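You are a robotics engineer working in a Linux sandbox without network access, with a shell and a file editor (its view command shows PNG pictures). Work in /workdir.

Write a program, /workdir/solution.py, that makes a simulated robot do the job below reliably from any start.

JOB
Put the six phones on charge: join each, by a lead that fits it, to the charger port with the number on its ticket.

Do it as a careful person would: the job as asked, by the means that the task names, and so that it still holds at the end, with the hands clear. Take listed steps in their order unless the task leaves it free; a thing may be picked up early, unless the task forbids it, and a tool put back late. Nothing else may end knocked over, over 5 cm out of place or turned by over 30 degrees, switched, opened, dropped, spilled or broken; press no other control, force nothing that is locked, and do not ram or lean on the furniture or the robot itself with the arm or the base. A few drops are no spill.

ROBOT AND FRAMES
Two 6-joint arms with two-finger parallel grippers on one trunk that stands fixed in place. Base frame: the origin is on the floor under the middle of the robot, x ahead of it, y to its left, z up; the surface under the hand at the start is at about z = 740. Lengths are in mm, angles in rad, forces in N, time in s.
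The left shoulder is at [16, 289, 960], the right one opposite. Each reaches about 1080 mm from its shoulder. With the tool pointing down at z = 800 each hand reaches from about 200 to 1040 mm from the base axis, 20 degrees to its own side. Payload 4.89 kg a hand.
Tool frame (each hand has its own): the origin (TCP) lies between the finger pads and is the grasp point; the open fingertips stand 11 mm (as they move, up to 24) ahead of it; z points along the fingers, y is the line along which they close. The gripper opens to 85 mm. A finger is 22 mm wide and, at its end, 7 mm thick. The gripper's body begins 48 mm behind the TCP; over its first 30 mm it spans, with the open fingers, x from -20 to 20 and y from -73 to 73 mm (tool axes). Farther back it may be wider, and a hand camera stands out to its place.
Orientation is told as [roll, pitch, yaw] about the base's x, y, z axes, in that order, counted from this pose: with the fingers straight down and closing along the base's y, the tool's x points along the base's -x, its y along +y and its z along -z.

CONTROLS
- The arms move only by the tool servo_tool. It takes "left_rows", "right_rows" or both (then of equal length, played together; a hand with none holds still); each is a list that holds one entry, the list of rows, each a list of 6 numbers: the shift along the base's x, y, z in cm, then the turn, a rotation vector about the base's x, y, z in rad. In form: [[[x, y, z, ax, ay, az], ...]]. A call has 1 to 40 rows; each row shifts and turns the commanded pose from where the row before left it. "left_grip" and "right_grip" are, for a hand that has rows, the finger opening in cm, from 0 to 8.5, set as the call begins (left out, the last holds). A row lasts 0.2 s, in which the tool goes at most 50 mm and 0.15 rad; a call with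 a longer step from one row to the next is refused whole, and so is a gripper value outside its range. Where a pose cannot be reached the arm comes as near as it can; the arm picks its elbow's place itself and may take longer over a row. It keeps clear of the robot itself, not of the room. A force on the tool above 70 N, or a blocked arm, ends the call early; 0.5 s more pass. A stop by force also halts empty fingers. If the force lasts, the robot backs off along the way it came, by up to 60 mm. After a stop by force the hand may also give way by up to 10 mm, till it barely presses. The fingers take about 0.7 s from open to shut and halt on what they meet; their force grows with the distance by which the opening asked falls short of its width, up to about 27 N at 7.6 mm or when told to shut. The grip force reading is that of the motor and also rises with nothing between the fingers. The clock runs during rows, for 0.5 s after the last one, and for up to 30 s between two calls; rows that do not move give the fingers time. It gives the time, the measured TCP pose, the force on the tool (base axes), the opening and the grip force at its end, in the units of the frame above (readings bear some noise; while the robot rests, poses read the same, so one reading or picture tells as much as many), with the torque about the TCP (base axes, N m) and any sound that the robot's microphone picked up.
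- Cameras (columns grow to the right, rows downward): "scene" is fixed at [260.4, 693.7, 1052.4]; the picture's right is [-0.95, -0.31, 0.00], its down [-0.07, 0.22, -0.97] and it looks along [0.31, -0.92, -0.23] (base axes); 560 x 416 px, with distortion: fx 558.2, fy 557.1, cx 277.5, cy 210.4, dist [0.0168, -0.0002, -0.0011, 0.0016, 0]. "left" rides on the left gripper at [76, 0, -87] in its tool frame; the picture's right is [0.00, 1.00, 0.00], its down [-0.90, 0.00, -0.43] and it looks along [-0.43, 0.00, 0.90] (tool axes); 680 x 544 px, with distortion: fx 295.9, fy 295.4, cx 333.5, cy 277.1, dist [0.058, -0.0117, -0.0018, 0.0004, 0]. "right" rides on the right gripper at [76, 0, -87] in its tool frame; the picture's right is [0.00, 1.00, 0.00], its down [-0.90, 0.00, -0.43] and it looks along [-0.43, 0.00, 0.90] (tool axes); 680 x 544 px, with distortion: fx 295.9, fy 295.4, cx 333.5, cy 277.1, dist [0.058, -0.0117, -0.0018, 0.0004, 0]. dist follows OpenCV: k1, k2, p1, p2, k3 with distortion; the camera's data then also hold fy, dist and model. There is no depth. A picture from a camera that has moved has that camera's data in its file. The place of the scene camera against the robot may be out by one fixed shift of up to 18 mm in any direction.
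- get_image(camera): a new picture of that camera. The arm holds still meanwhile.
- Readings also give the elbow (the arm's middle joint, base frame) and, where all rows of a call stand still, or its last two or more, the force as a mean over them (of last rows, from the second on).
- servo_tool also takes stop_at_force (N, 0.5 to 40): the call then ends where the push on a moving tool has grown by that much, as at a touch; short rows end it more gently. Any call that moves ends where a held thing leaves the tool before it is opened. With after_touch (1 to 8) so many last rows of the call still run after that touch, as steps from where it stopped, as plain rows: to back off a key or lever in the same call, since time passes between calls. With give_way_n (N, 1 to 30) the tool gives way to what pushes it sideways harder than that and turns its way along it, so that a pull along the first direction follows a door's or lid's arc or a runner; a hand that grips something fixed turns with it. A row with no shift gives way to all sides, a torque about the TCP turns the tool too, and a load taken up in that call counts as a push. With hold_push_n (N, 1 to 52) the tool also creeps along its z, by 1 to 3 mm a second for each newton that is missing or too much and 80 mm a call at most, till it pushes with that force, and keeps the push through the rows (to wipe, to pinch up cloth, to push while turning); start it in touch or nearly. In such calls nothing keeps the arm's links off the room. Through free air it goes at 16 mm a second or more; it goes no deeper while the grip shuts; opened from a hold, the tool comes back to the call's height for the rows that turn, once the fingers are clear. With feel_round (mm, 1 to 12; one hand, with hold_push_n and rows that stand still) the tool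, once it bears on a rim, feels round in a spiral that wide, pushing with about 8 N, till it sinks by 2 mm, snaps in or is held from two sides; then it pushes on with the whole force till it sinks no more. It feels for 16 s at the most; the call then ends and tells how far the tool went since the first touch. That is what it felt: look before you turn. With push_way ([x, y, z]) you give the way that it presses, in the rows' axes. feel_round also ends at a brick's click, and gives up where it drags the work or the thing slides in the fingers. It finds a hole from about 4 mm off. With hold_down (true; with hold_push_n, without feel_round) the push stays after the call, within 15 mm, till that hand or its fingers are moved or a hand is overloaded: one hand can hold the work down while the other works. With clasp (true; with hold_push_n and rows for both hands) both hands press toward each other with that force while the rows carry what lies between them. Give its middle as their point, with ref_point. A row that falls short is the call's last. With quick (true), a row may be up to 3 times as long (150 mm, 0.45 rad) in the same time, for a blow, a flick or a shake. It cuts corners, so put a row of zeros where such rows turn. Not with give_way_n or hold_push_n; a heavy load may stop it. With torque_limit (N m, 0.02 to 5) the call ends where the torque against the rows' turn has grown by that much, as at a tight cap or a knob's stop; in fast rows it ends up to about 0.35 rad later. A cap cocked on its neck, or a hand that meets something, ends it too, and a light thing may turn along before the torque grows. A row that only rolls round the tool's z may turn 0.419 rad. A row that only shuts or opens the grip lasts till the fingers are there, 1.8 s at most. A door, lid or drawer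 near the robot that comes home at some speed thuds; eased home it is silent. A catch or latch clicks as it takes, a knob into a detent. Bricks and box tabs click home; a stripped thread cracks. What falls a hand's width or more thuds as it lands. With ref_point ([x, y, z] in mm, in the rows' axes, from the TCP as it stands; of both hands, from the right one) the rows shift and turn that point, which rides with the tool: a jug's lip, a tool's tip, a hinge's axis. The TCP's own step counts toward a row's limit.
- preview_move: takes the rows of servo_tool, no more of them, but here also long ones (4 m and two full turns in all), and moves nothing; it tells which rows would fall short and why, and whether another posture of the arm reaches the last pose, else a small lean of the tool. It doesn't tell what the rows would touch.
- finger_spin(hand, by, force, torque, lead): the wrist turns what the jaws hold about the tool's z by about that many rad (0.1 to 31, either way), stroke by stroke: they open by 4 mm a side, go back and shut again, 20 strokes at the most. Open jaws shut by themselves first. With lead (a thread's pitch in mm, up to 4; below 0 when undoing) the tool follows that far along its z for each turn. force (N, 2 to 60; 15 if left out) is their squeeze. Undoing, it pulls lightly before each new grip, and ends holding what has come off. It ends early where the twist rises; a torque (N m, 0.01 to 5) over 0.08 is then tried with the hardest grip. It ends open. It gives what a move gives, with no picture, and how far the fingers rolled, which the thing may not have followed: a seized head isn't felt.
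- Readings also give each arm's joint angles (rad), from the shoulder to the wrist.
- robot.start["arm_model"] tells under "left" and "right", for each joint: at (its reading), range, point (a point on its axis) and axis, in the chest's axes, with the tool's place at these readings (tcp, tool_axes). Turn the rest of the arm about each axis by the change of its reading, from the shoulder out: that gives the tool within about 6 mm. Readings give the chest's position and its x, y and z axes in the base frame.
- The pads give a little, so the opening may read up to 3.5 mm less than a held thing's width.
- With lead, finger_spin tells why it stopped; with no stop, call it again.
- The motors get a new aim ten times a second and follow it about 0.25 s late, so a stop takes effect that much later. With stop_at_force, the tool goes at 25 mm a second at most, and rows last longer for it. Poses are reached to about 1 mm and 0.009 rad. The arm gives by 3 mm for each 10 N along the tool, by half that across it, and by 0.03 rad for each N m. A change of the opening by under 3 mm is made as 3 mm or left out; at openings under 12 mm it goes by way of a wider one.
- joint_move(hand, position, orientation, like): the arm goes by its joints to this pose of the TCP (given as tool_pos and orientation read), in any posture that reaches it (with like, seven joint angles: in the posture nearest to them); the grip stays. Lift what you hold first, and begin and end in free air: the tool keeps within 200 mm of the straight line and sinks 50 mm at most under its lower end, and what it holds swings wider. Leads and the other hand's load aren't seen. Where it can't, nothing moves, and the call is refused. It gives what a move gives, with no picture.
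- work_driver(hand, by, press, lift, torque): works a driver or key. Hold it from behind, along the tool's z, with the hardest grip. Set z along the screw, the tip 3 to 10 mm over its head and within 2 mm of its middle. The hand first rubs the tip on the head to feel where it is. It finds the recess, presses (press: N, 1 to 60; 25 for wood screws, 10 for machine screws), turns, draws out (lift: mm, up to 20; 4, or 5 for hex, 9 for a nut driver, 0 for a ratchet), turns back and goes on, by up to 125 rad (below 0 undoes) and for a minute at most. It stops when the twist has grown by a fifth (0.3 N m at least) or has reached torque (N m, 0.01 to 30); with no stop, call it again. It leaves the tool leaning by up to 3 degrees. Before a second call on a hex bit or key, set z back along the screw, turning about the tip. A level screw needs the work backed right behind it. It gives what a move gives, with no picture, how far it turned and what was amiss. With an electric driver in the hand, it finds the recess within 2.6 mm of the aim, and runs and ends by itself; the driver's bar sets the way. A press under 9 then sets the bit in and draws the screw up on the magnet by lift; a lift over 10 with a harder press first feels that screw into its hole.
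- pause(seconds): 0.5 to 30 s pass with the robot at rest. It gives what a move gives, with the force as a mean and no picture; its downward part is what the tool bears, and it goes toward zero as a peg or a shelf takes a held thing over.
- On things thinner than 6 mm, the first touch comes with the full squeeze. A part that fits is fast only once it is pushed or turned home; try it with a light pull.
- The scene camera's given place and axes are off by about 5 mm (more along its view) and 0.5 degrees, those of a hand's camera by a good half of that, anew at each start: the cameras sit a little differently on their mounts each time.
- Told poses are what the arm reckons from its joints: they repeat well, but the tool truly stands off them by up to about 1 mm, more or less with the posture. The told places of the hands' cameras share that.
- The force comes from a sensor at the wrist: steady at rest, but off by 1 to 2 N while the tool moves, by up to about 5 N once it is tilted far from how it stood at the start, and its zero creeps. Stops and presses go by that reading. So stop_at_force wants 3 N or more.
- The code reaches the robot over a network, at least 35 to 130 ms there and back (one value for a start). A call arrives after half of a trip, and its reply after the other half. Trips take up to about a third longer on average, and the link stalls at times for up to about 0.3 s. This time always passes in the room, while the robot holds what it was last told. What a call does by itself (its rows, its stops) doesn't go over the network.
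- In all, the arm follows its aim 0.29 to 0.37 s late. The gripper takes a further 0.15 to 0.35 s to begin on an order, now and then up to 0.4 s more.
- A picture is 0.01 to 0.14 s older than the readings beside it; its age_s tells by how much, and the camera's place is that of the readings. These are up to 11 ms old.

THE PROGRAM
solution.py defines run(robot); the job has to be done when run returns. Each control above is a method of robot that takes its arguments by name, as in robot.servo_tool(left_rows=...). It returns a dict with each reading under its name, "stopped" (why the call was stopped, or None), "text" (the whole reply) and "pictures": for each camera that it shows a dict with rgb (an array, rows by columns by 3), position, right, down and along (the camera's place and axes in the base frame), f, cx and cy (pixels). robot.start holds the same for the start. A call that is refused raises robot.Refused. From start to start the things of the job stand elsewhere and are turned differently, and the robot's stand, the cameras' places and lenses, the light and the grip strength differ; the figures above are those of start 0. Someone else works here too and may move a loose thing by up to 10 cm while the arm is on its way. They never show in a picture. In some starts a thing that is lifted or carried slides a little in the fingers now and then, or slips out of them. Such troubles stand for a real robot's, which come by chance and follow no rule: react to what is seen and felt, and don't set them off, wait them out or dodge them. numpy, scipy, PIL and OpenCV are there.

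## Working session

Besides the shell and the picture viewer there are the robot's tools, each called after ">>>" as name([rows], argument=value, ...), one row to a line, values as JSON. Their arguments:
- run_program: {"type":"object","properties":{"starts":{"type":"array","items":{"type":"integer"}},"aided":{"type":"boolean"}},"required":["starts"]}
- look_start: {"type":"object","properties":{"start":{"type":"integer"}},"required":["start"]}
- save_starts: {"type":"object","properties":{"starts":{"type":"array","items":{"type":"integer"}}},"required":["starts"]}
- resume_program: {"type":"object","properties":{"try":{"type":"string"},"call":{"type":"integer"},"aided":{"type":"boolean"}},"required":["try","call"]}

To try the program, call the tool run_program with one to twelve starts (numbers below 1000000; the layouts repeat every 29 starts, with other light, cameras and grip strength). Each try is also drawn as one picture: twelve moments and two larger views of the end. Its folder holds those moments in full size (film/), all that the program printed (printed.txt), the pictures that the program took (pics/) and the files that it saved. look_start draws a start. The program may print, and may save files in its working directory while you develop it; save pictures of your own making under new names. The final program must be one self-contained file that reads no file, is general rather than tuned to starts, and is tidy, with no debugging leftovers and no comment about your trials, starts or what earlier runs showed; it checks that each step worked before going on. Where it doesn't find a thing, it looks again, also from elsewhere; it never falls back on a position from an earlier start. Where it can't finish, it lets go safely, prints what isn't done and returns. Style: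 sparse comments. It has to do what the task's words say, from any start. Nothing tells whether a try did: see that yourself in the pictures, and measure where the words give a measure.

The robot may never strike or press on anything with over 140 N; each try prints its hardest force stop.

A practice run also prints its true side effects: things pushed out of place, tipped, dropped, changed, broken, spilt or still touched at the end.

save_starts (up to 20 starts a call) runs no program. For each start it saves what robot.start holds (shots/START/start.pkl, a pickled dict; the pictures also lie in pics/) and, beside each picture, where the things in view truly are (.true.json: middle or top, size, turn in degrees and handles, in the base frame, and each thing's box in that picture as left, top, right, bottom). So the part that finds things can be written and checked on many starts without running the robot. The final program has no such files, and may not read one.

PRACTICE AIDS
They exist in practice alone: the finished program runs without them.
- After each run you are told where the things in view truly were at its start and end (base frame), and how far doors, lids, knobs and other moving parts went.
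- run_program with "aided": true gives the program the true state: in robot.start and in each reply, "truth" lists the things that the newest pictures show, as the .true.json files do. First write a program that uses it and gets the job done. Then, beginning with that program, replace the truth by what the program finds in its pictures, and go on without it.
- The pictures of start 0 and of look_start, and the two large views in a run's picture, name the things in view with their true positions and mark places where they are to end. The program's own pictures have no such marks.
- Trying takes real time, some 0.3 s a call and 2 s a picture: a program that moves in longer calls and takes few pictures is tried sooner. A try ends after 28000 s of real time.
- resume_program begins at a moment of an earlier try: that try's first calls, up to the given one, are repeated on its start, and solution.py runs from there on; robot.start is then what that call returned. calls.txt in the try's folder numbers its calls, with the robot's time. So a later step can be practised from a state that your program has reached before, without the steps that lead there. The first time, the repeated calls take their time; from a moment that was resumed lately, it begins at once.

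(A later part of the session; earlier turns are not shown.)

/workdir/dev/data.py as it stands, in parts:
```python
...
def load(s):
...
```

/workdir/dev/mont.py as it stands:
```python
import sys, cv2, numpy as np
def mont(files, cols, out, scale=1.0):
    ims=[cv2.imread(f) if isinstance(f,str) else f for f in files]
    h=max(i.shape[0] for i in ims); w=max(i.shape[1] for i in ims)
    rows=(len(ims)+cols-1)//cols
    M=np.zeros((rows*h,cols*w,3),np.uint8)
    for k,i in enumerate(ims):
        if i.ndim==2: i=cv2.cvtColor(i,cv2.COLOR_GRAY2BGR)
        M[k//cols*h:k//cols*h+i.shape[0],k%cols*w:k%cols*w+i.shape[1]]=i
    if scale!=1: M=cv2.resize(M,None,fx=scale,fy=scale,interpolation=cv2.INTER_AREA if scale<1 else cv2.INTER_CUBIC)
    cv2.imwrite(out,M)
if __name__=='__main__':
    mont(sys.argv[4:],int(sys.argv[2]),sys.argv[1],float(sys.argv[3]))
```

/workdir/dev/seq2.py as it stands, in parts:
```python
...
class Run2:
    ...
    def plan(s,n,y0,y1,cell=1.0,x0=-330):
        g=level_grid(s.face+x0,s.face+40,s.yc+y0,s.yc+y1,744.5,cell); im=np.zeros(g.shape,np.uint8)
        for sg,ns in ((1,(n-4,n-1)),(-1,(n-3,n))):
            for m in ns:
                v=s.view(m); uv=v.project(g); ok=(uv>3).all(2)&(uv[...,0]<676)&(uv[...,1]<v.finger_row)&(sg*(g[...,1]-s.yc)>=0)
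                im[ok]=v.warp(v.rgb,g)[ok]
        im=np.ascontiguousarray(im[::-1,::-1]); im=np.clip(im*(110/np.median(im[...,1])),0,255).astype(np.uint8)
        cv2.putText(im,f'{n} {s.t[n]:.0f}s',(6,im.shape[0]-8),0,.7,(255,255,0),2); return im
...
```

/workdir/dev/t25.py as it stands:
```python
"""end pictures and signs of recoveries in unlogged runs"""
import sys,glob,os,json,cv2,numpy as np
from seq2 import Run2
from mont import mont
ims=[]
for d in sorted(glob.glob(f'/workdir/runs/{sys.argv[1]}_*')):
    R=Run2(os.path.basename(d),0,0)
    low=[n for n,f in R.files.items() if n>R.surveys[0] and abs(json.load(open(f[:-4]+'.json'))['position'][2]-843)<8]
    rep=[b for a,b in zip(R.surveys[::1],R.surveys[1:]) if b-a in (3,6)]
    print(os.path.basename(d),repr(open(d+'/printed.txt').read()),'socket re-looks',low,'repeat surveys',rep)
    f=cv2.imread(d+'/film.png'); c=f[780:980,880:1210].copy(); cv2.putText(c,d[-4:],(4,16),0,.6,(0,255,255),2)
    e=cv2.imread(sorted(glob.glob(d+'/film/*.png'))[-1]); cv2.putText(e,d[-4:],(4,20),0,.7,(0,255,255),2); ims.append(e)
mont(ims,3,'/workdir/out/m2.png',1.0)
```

```bash
cd /workdir/dev; python t25.py 045; python - <<'E'
import cv2,numpy as np,json
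from seq2 import Run2
R=Run2('045_start2089',779,-70)
print(R.surveys)
low=[n for n,f in R.files.items() if n>R.surveys[-1] and abs(json.load(open(f[:-4]+'.json'))['position'][2]-843)<8]
ns=(low or [n for n in R.files if n>R.surveys[-1]])[-3:]
ims=[]
for n in ns:
    im=cv2.imread(R.files[n]); cv2.putText(im,str(n),(4,24),0,.8,(0,255,255),2); ims.append(im)
top=np.hstack(ims)
pl=np.hstack([R.plan(n,-420,60)[...,::-1] for n in R.surveys[-4:]])
pl=cv2.copyMakeBorder(pl,0,0,0,top.shape[1]-pl.shape[1],0)
cv2.imwrite('/workdir/out/m3.png',np.vstack([pl,top]))
E
```

```text
045_start2089 '' socket re-looks [520, 522, 524] repeat surveys []
045_start2146 '' socket re-looks [] repeat surveys []
045_start2147 '' socket re-looks [] repeat surveys []
045_start2148 '' socket re-looks [] repeat surveys []
045_start2149 '' socket re-looks [] repeat surveys []
045_start2150 '' socket re-looks [] repeat surveys []
045_start2153 '' socket re-looks [] repeat surveys []
045_start2154 '' socket re-looks [] repeat surveys []
045_start2155 '' socket re-looks [] repeat surveys []
045_start2156 '' socket re-looks [] repeat surveys []
045_start2157 '' socket re-looks [] repeat surveys []
045_start2159 '' socket re-looks [] repeat surveys []
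[44, 67, 90, 115, 140, 165, 190, 215, 240, 265, 290, 315, 338, 363, 388, 413, 438]
```

View /workdir/out/m3.png

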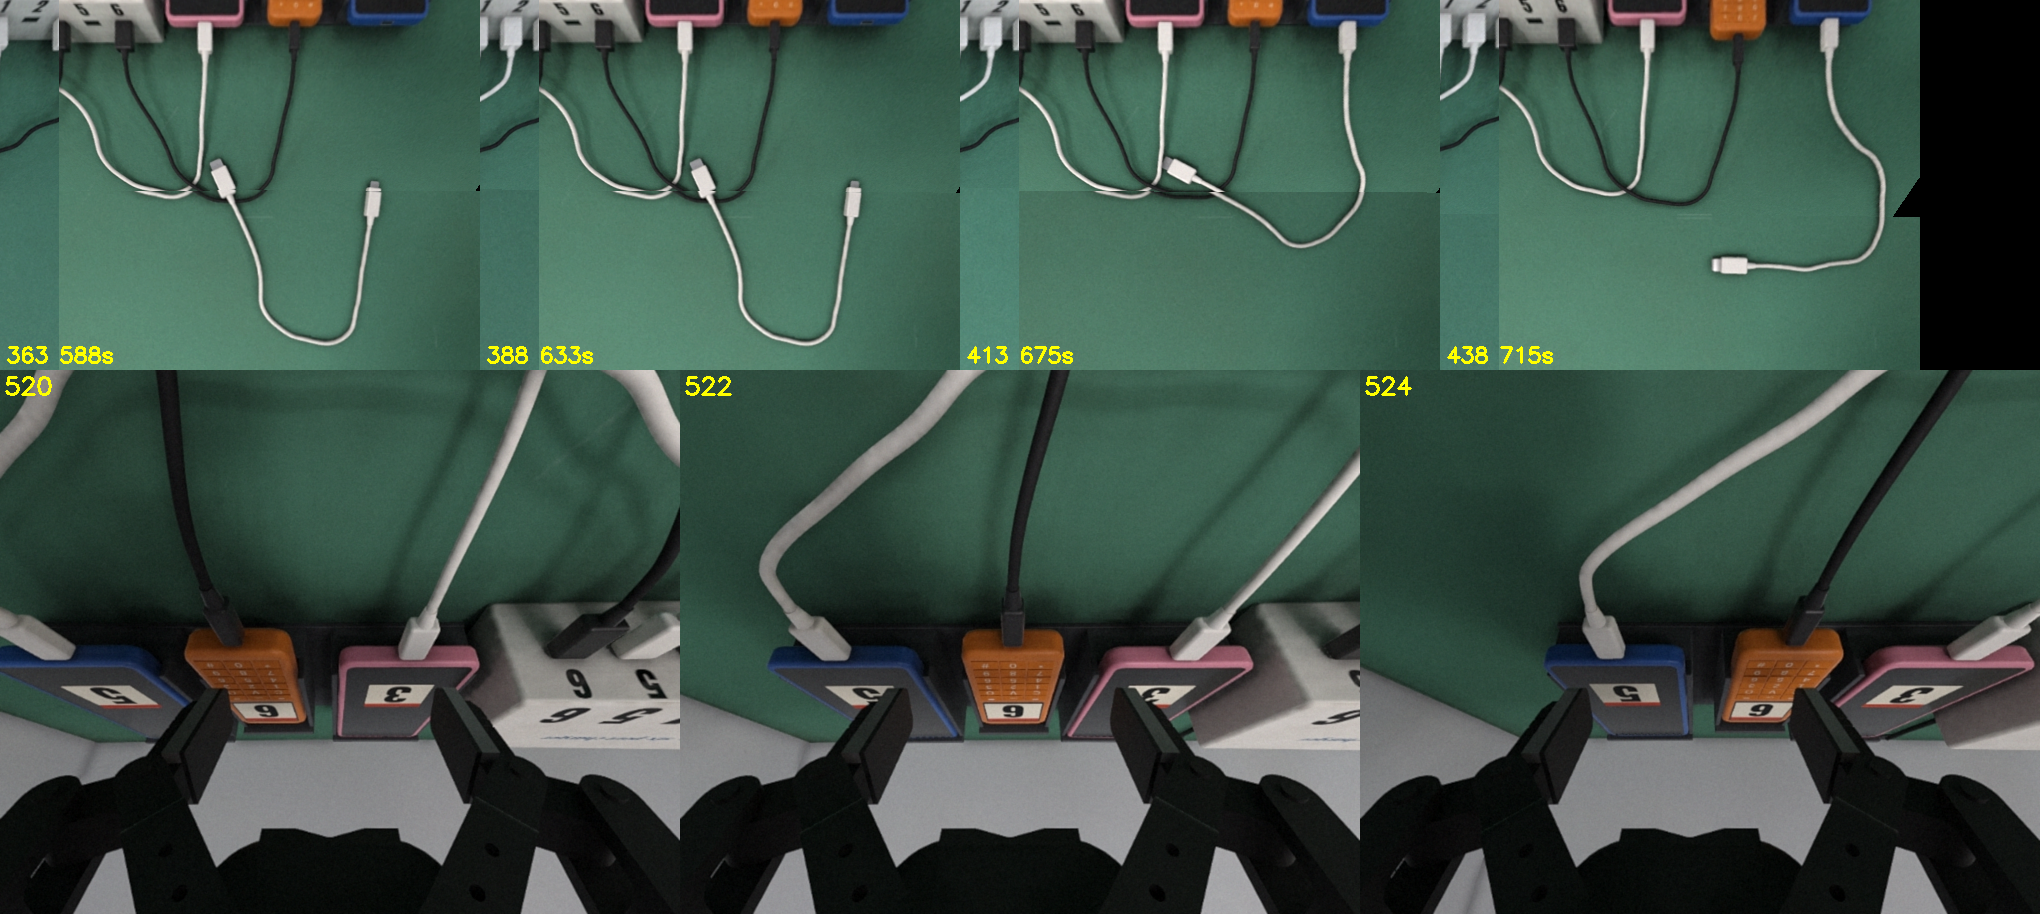

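View /workdir/out/m2.png

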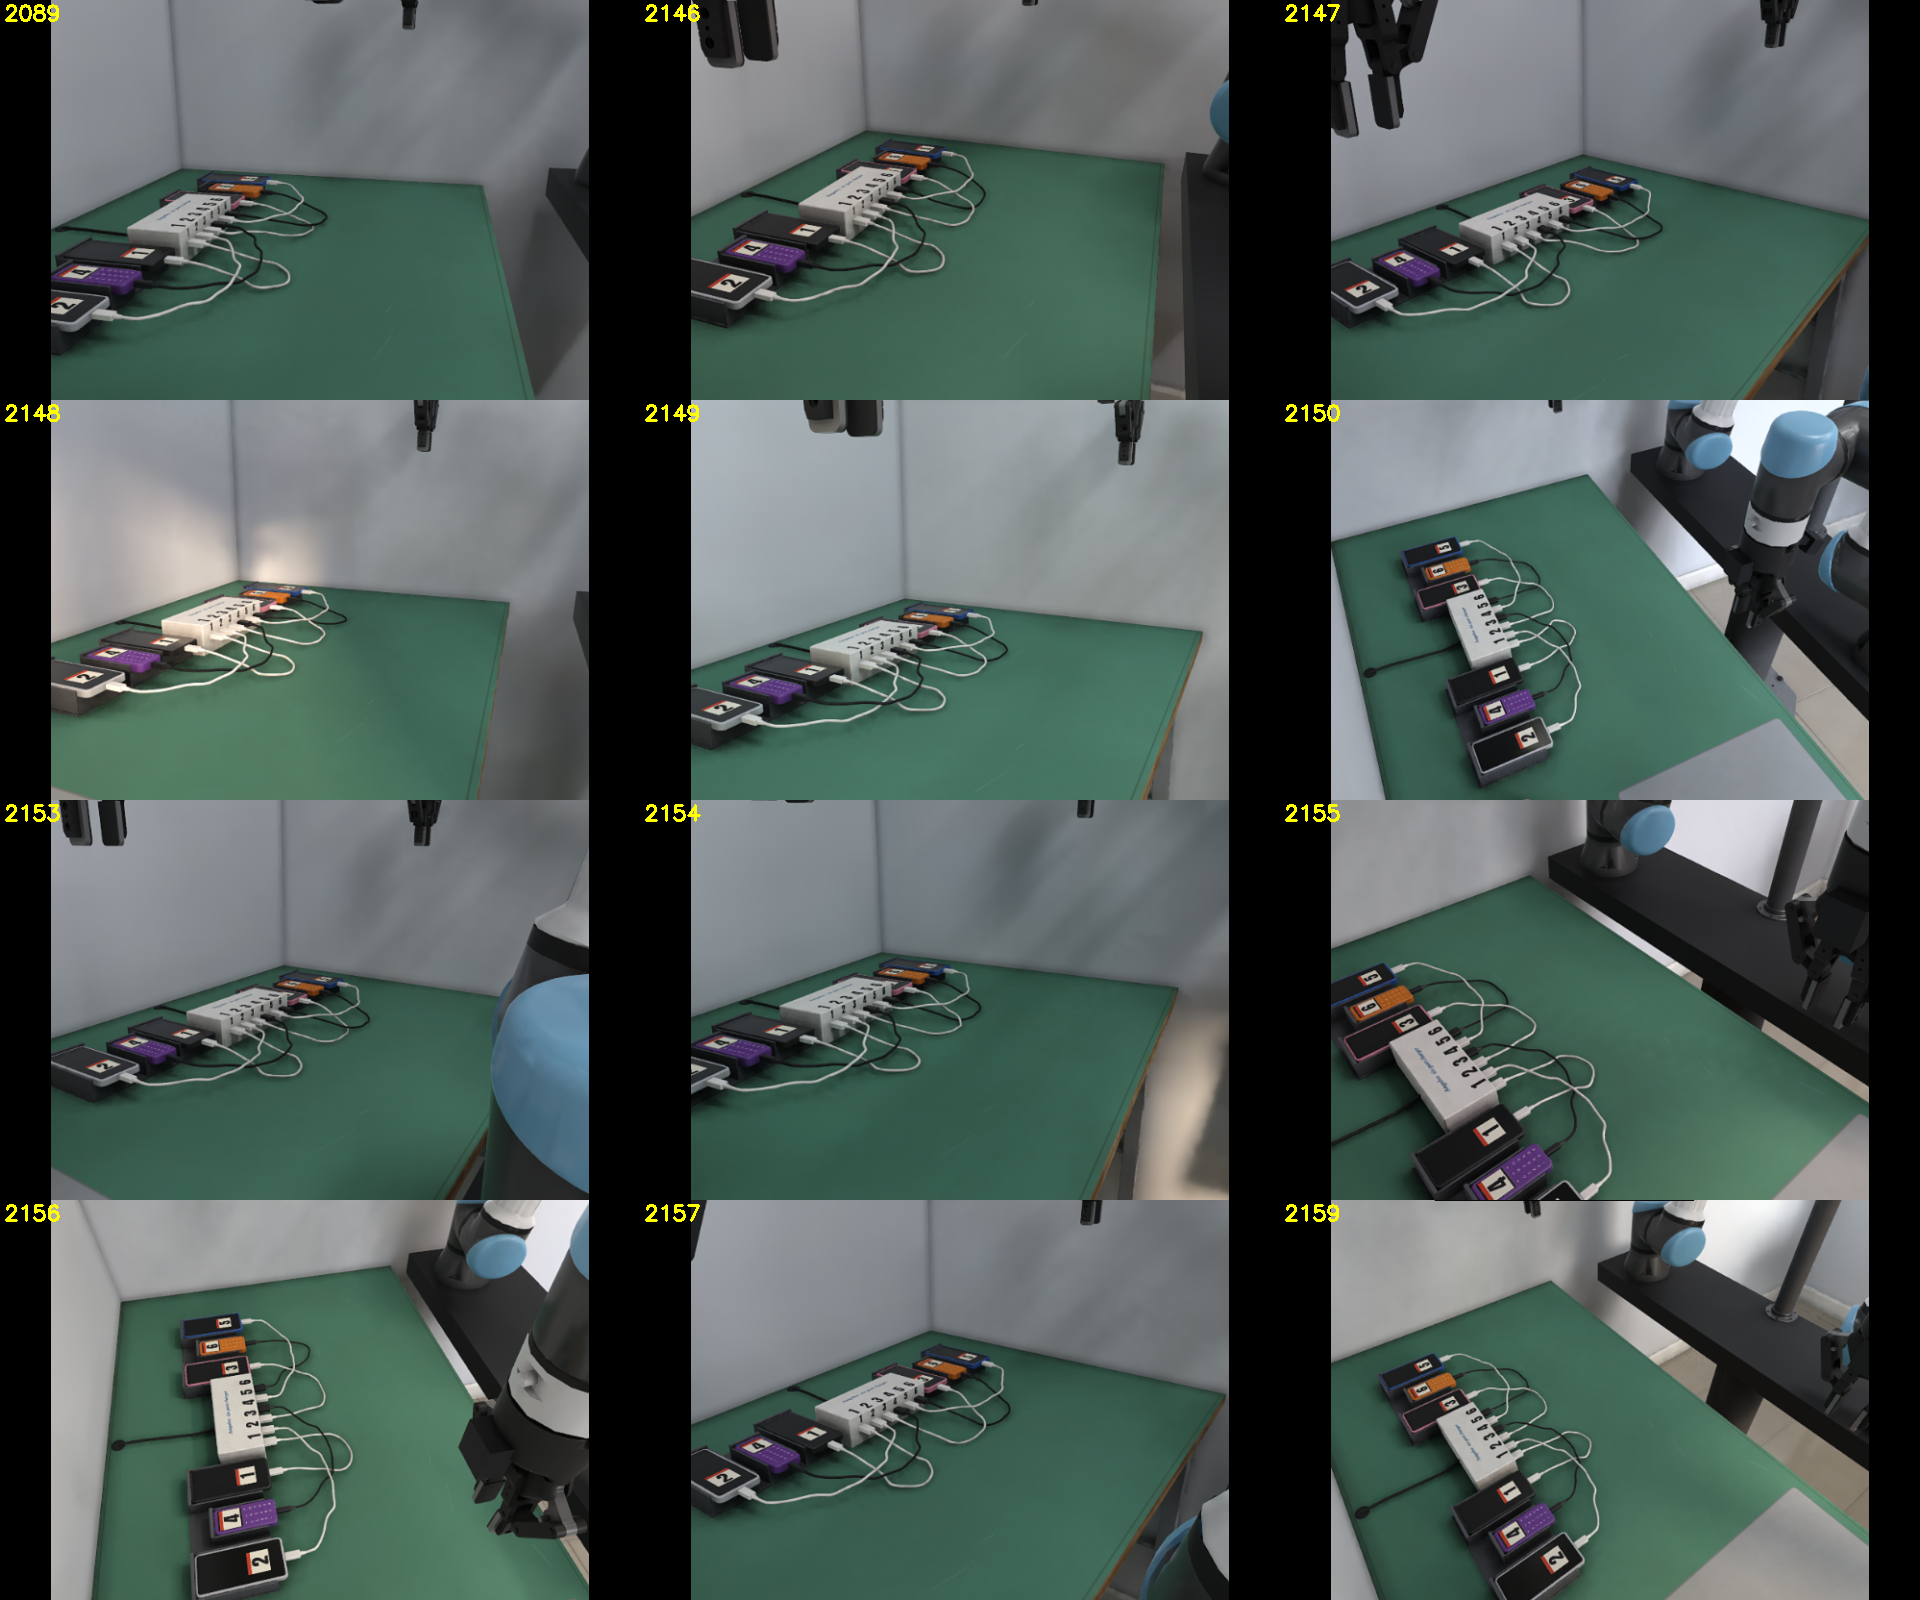

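```bash
cd /workdir; cmp solution.py runs/045_start2159/solution.py && echo "same as tried"; grep -n "^import\|^from\|open(\|truth\|print(" solution.py; cat runs/045_*/printed.txt | wc -c
```

```text
same as tried
2:from collections import namedtuple
3:from functools import lru_cache
4:from itertools import combinations, permutations
6:import cv2
7:import numpy as np
8:from scipy import ndimage, optimize, spatial
9:from scipy.spatial.transform import Rotation
1348:            print("Stopped:", reason)
1350:        print(f"Phone {number} is not on charge.")
0
```

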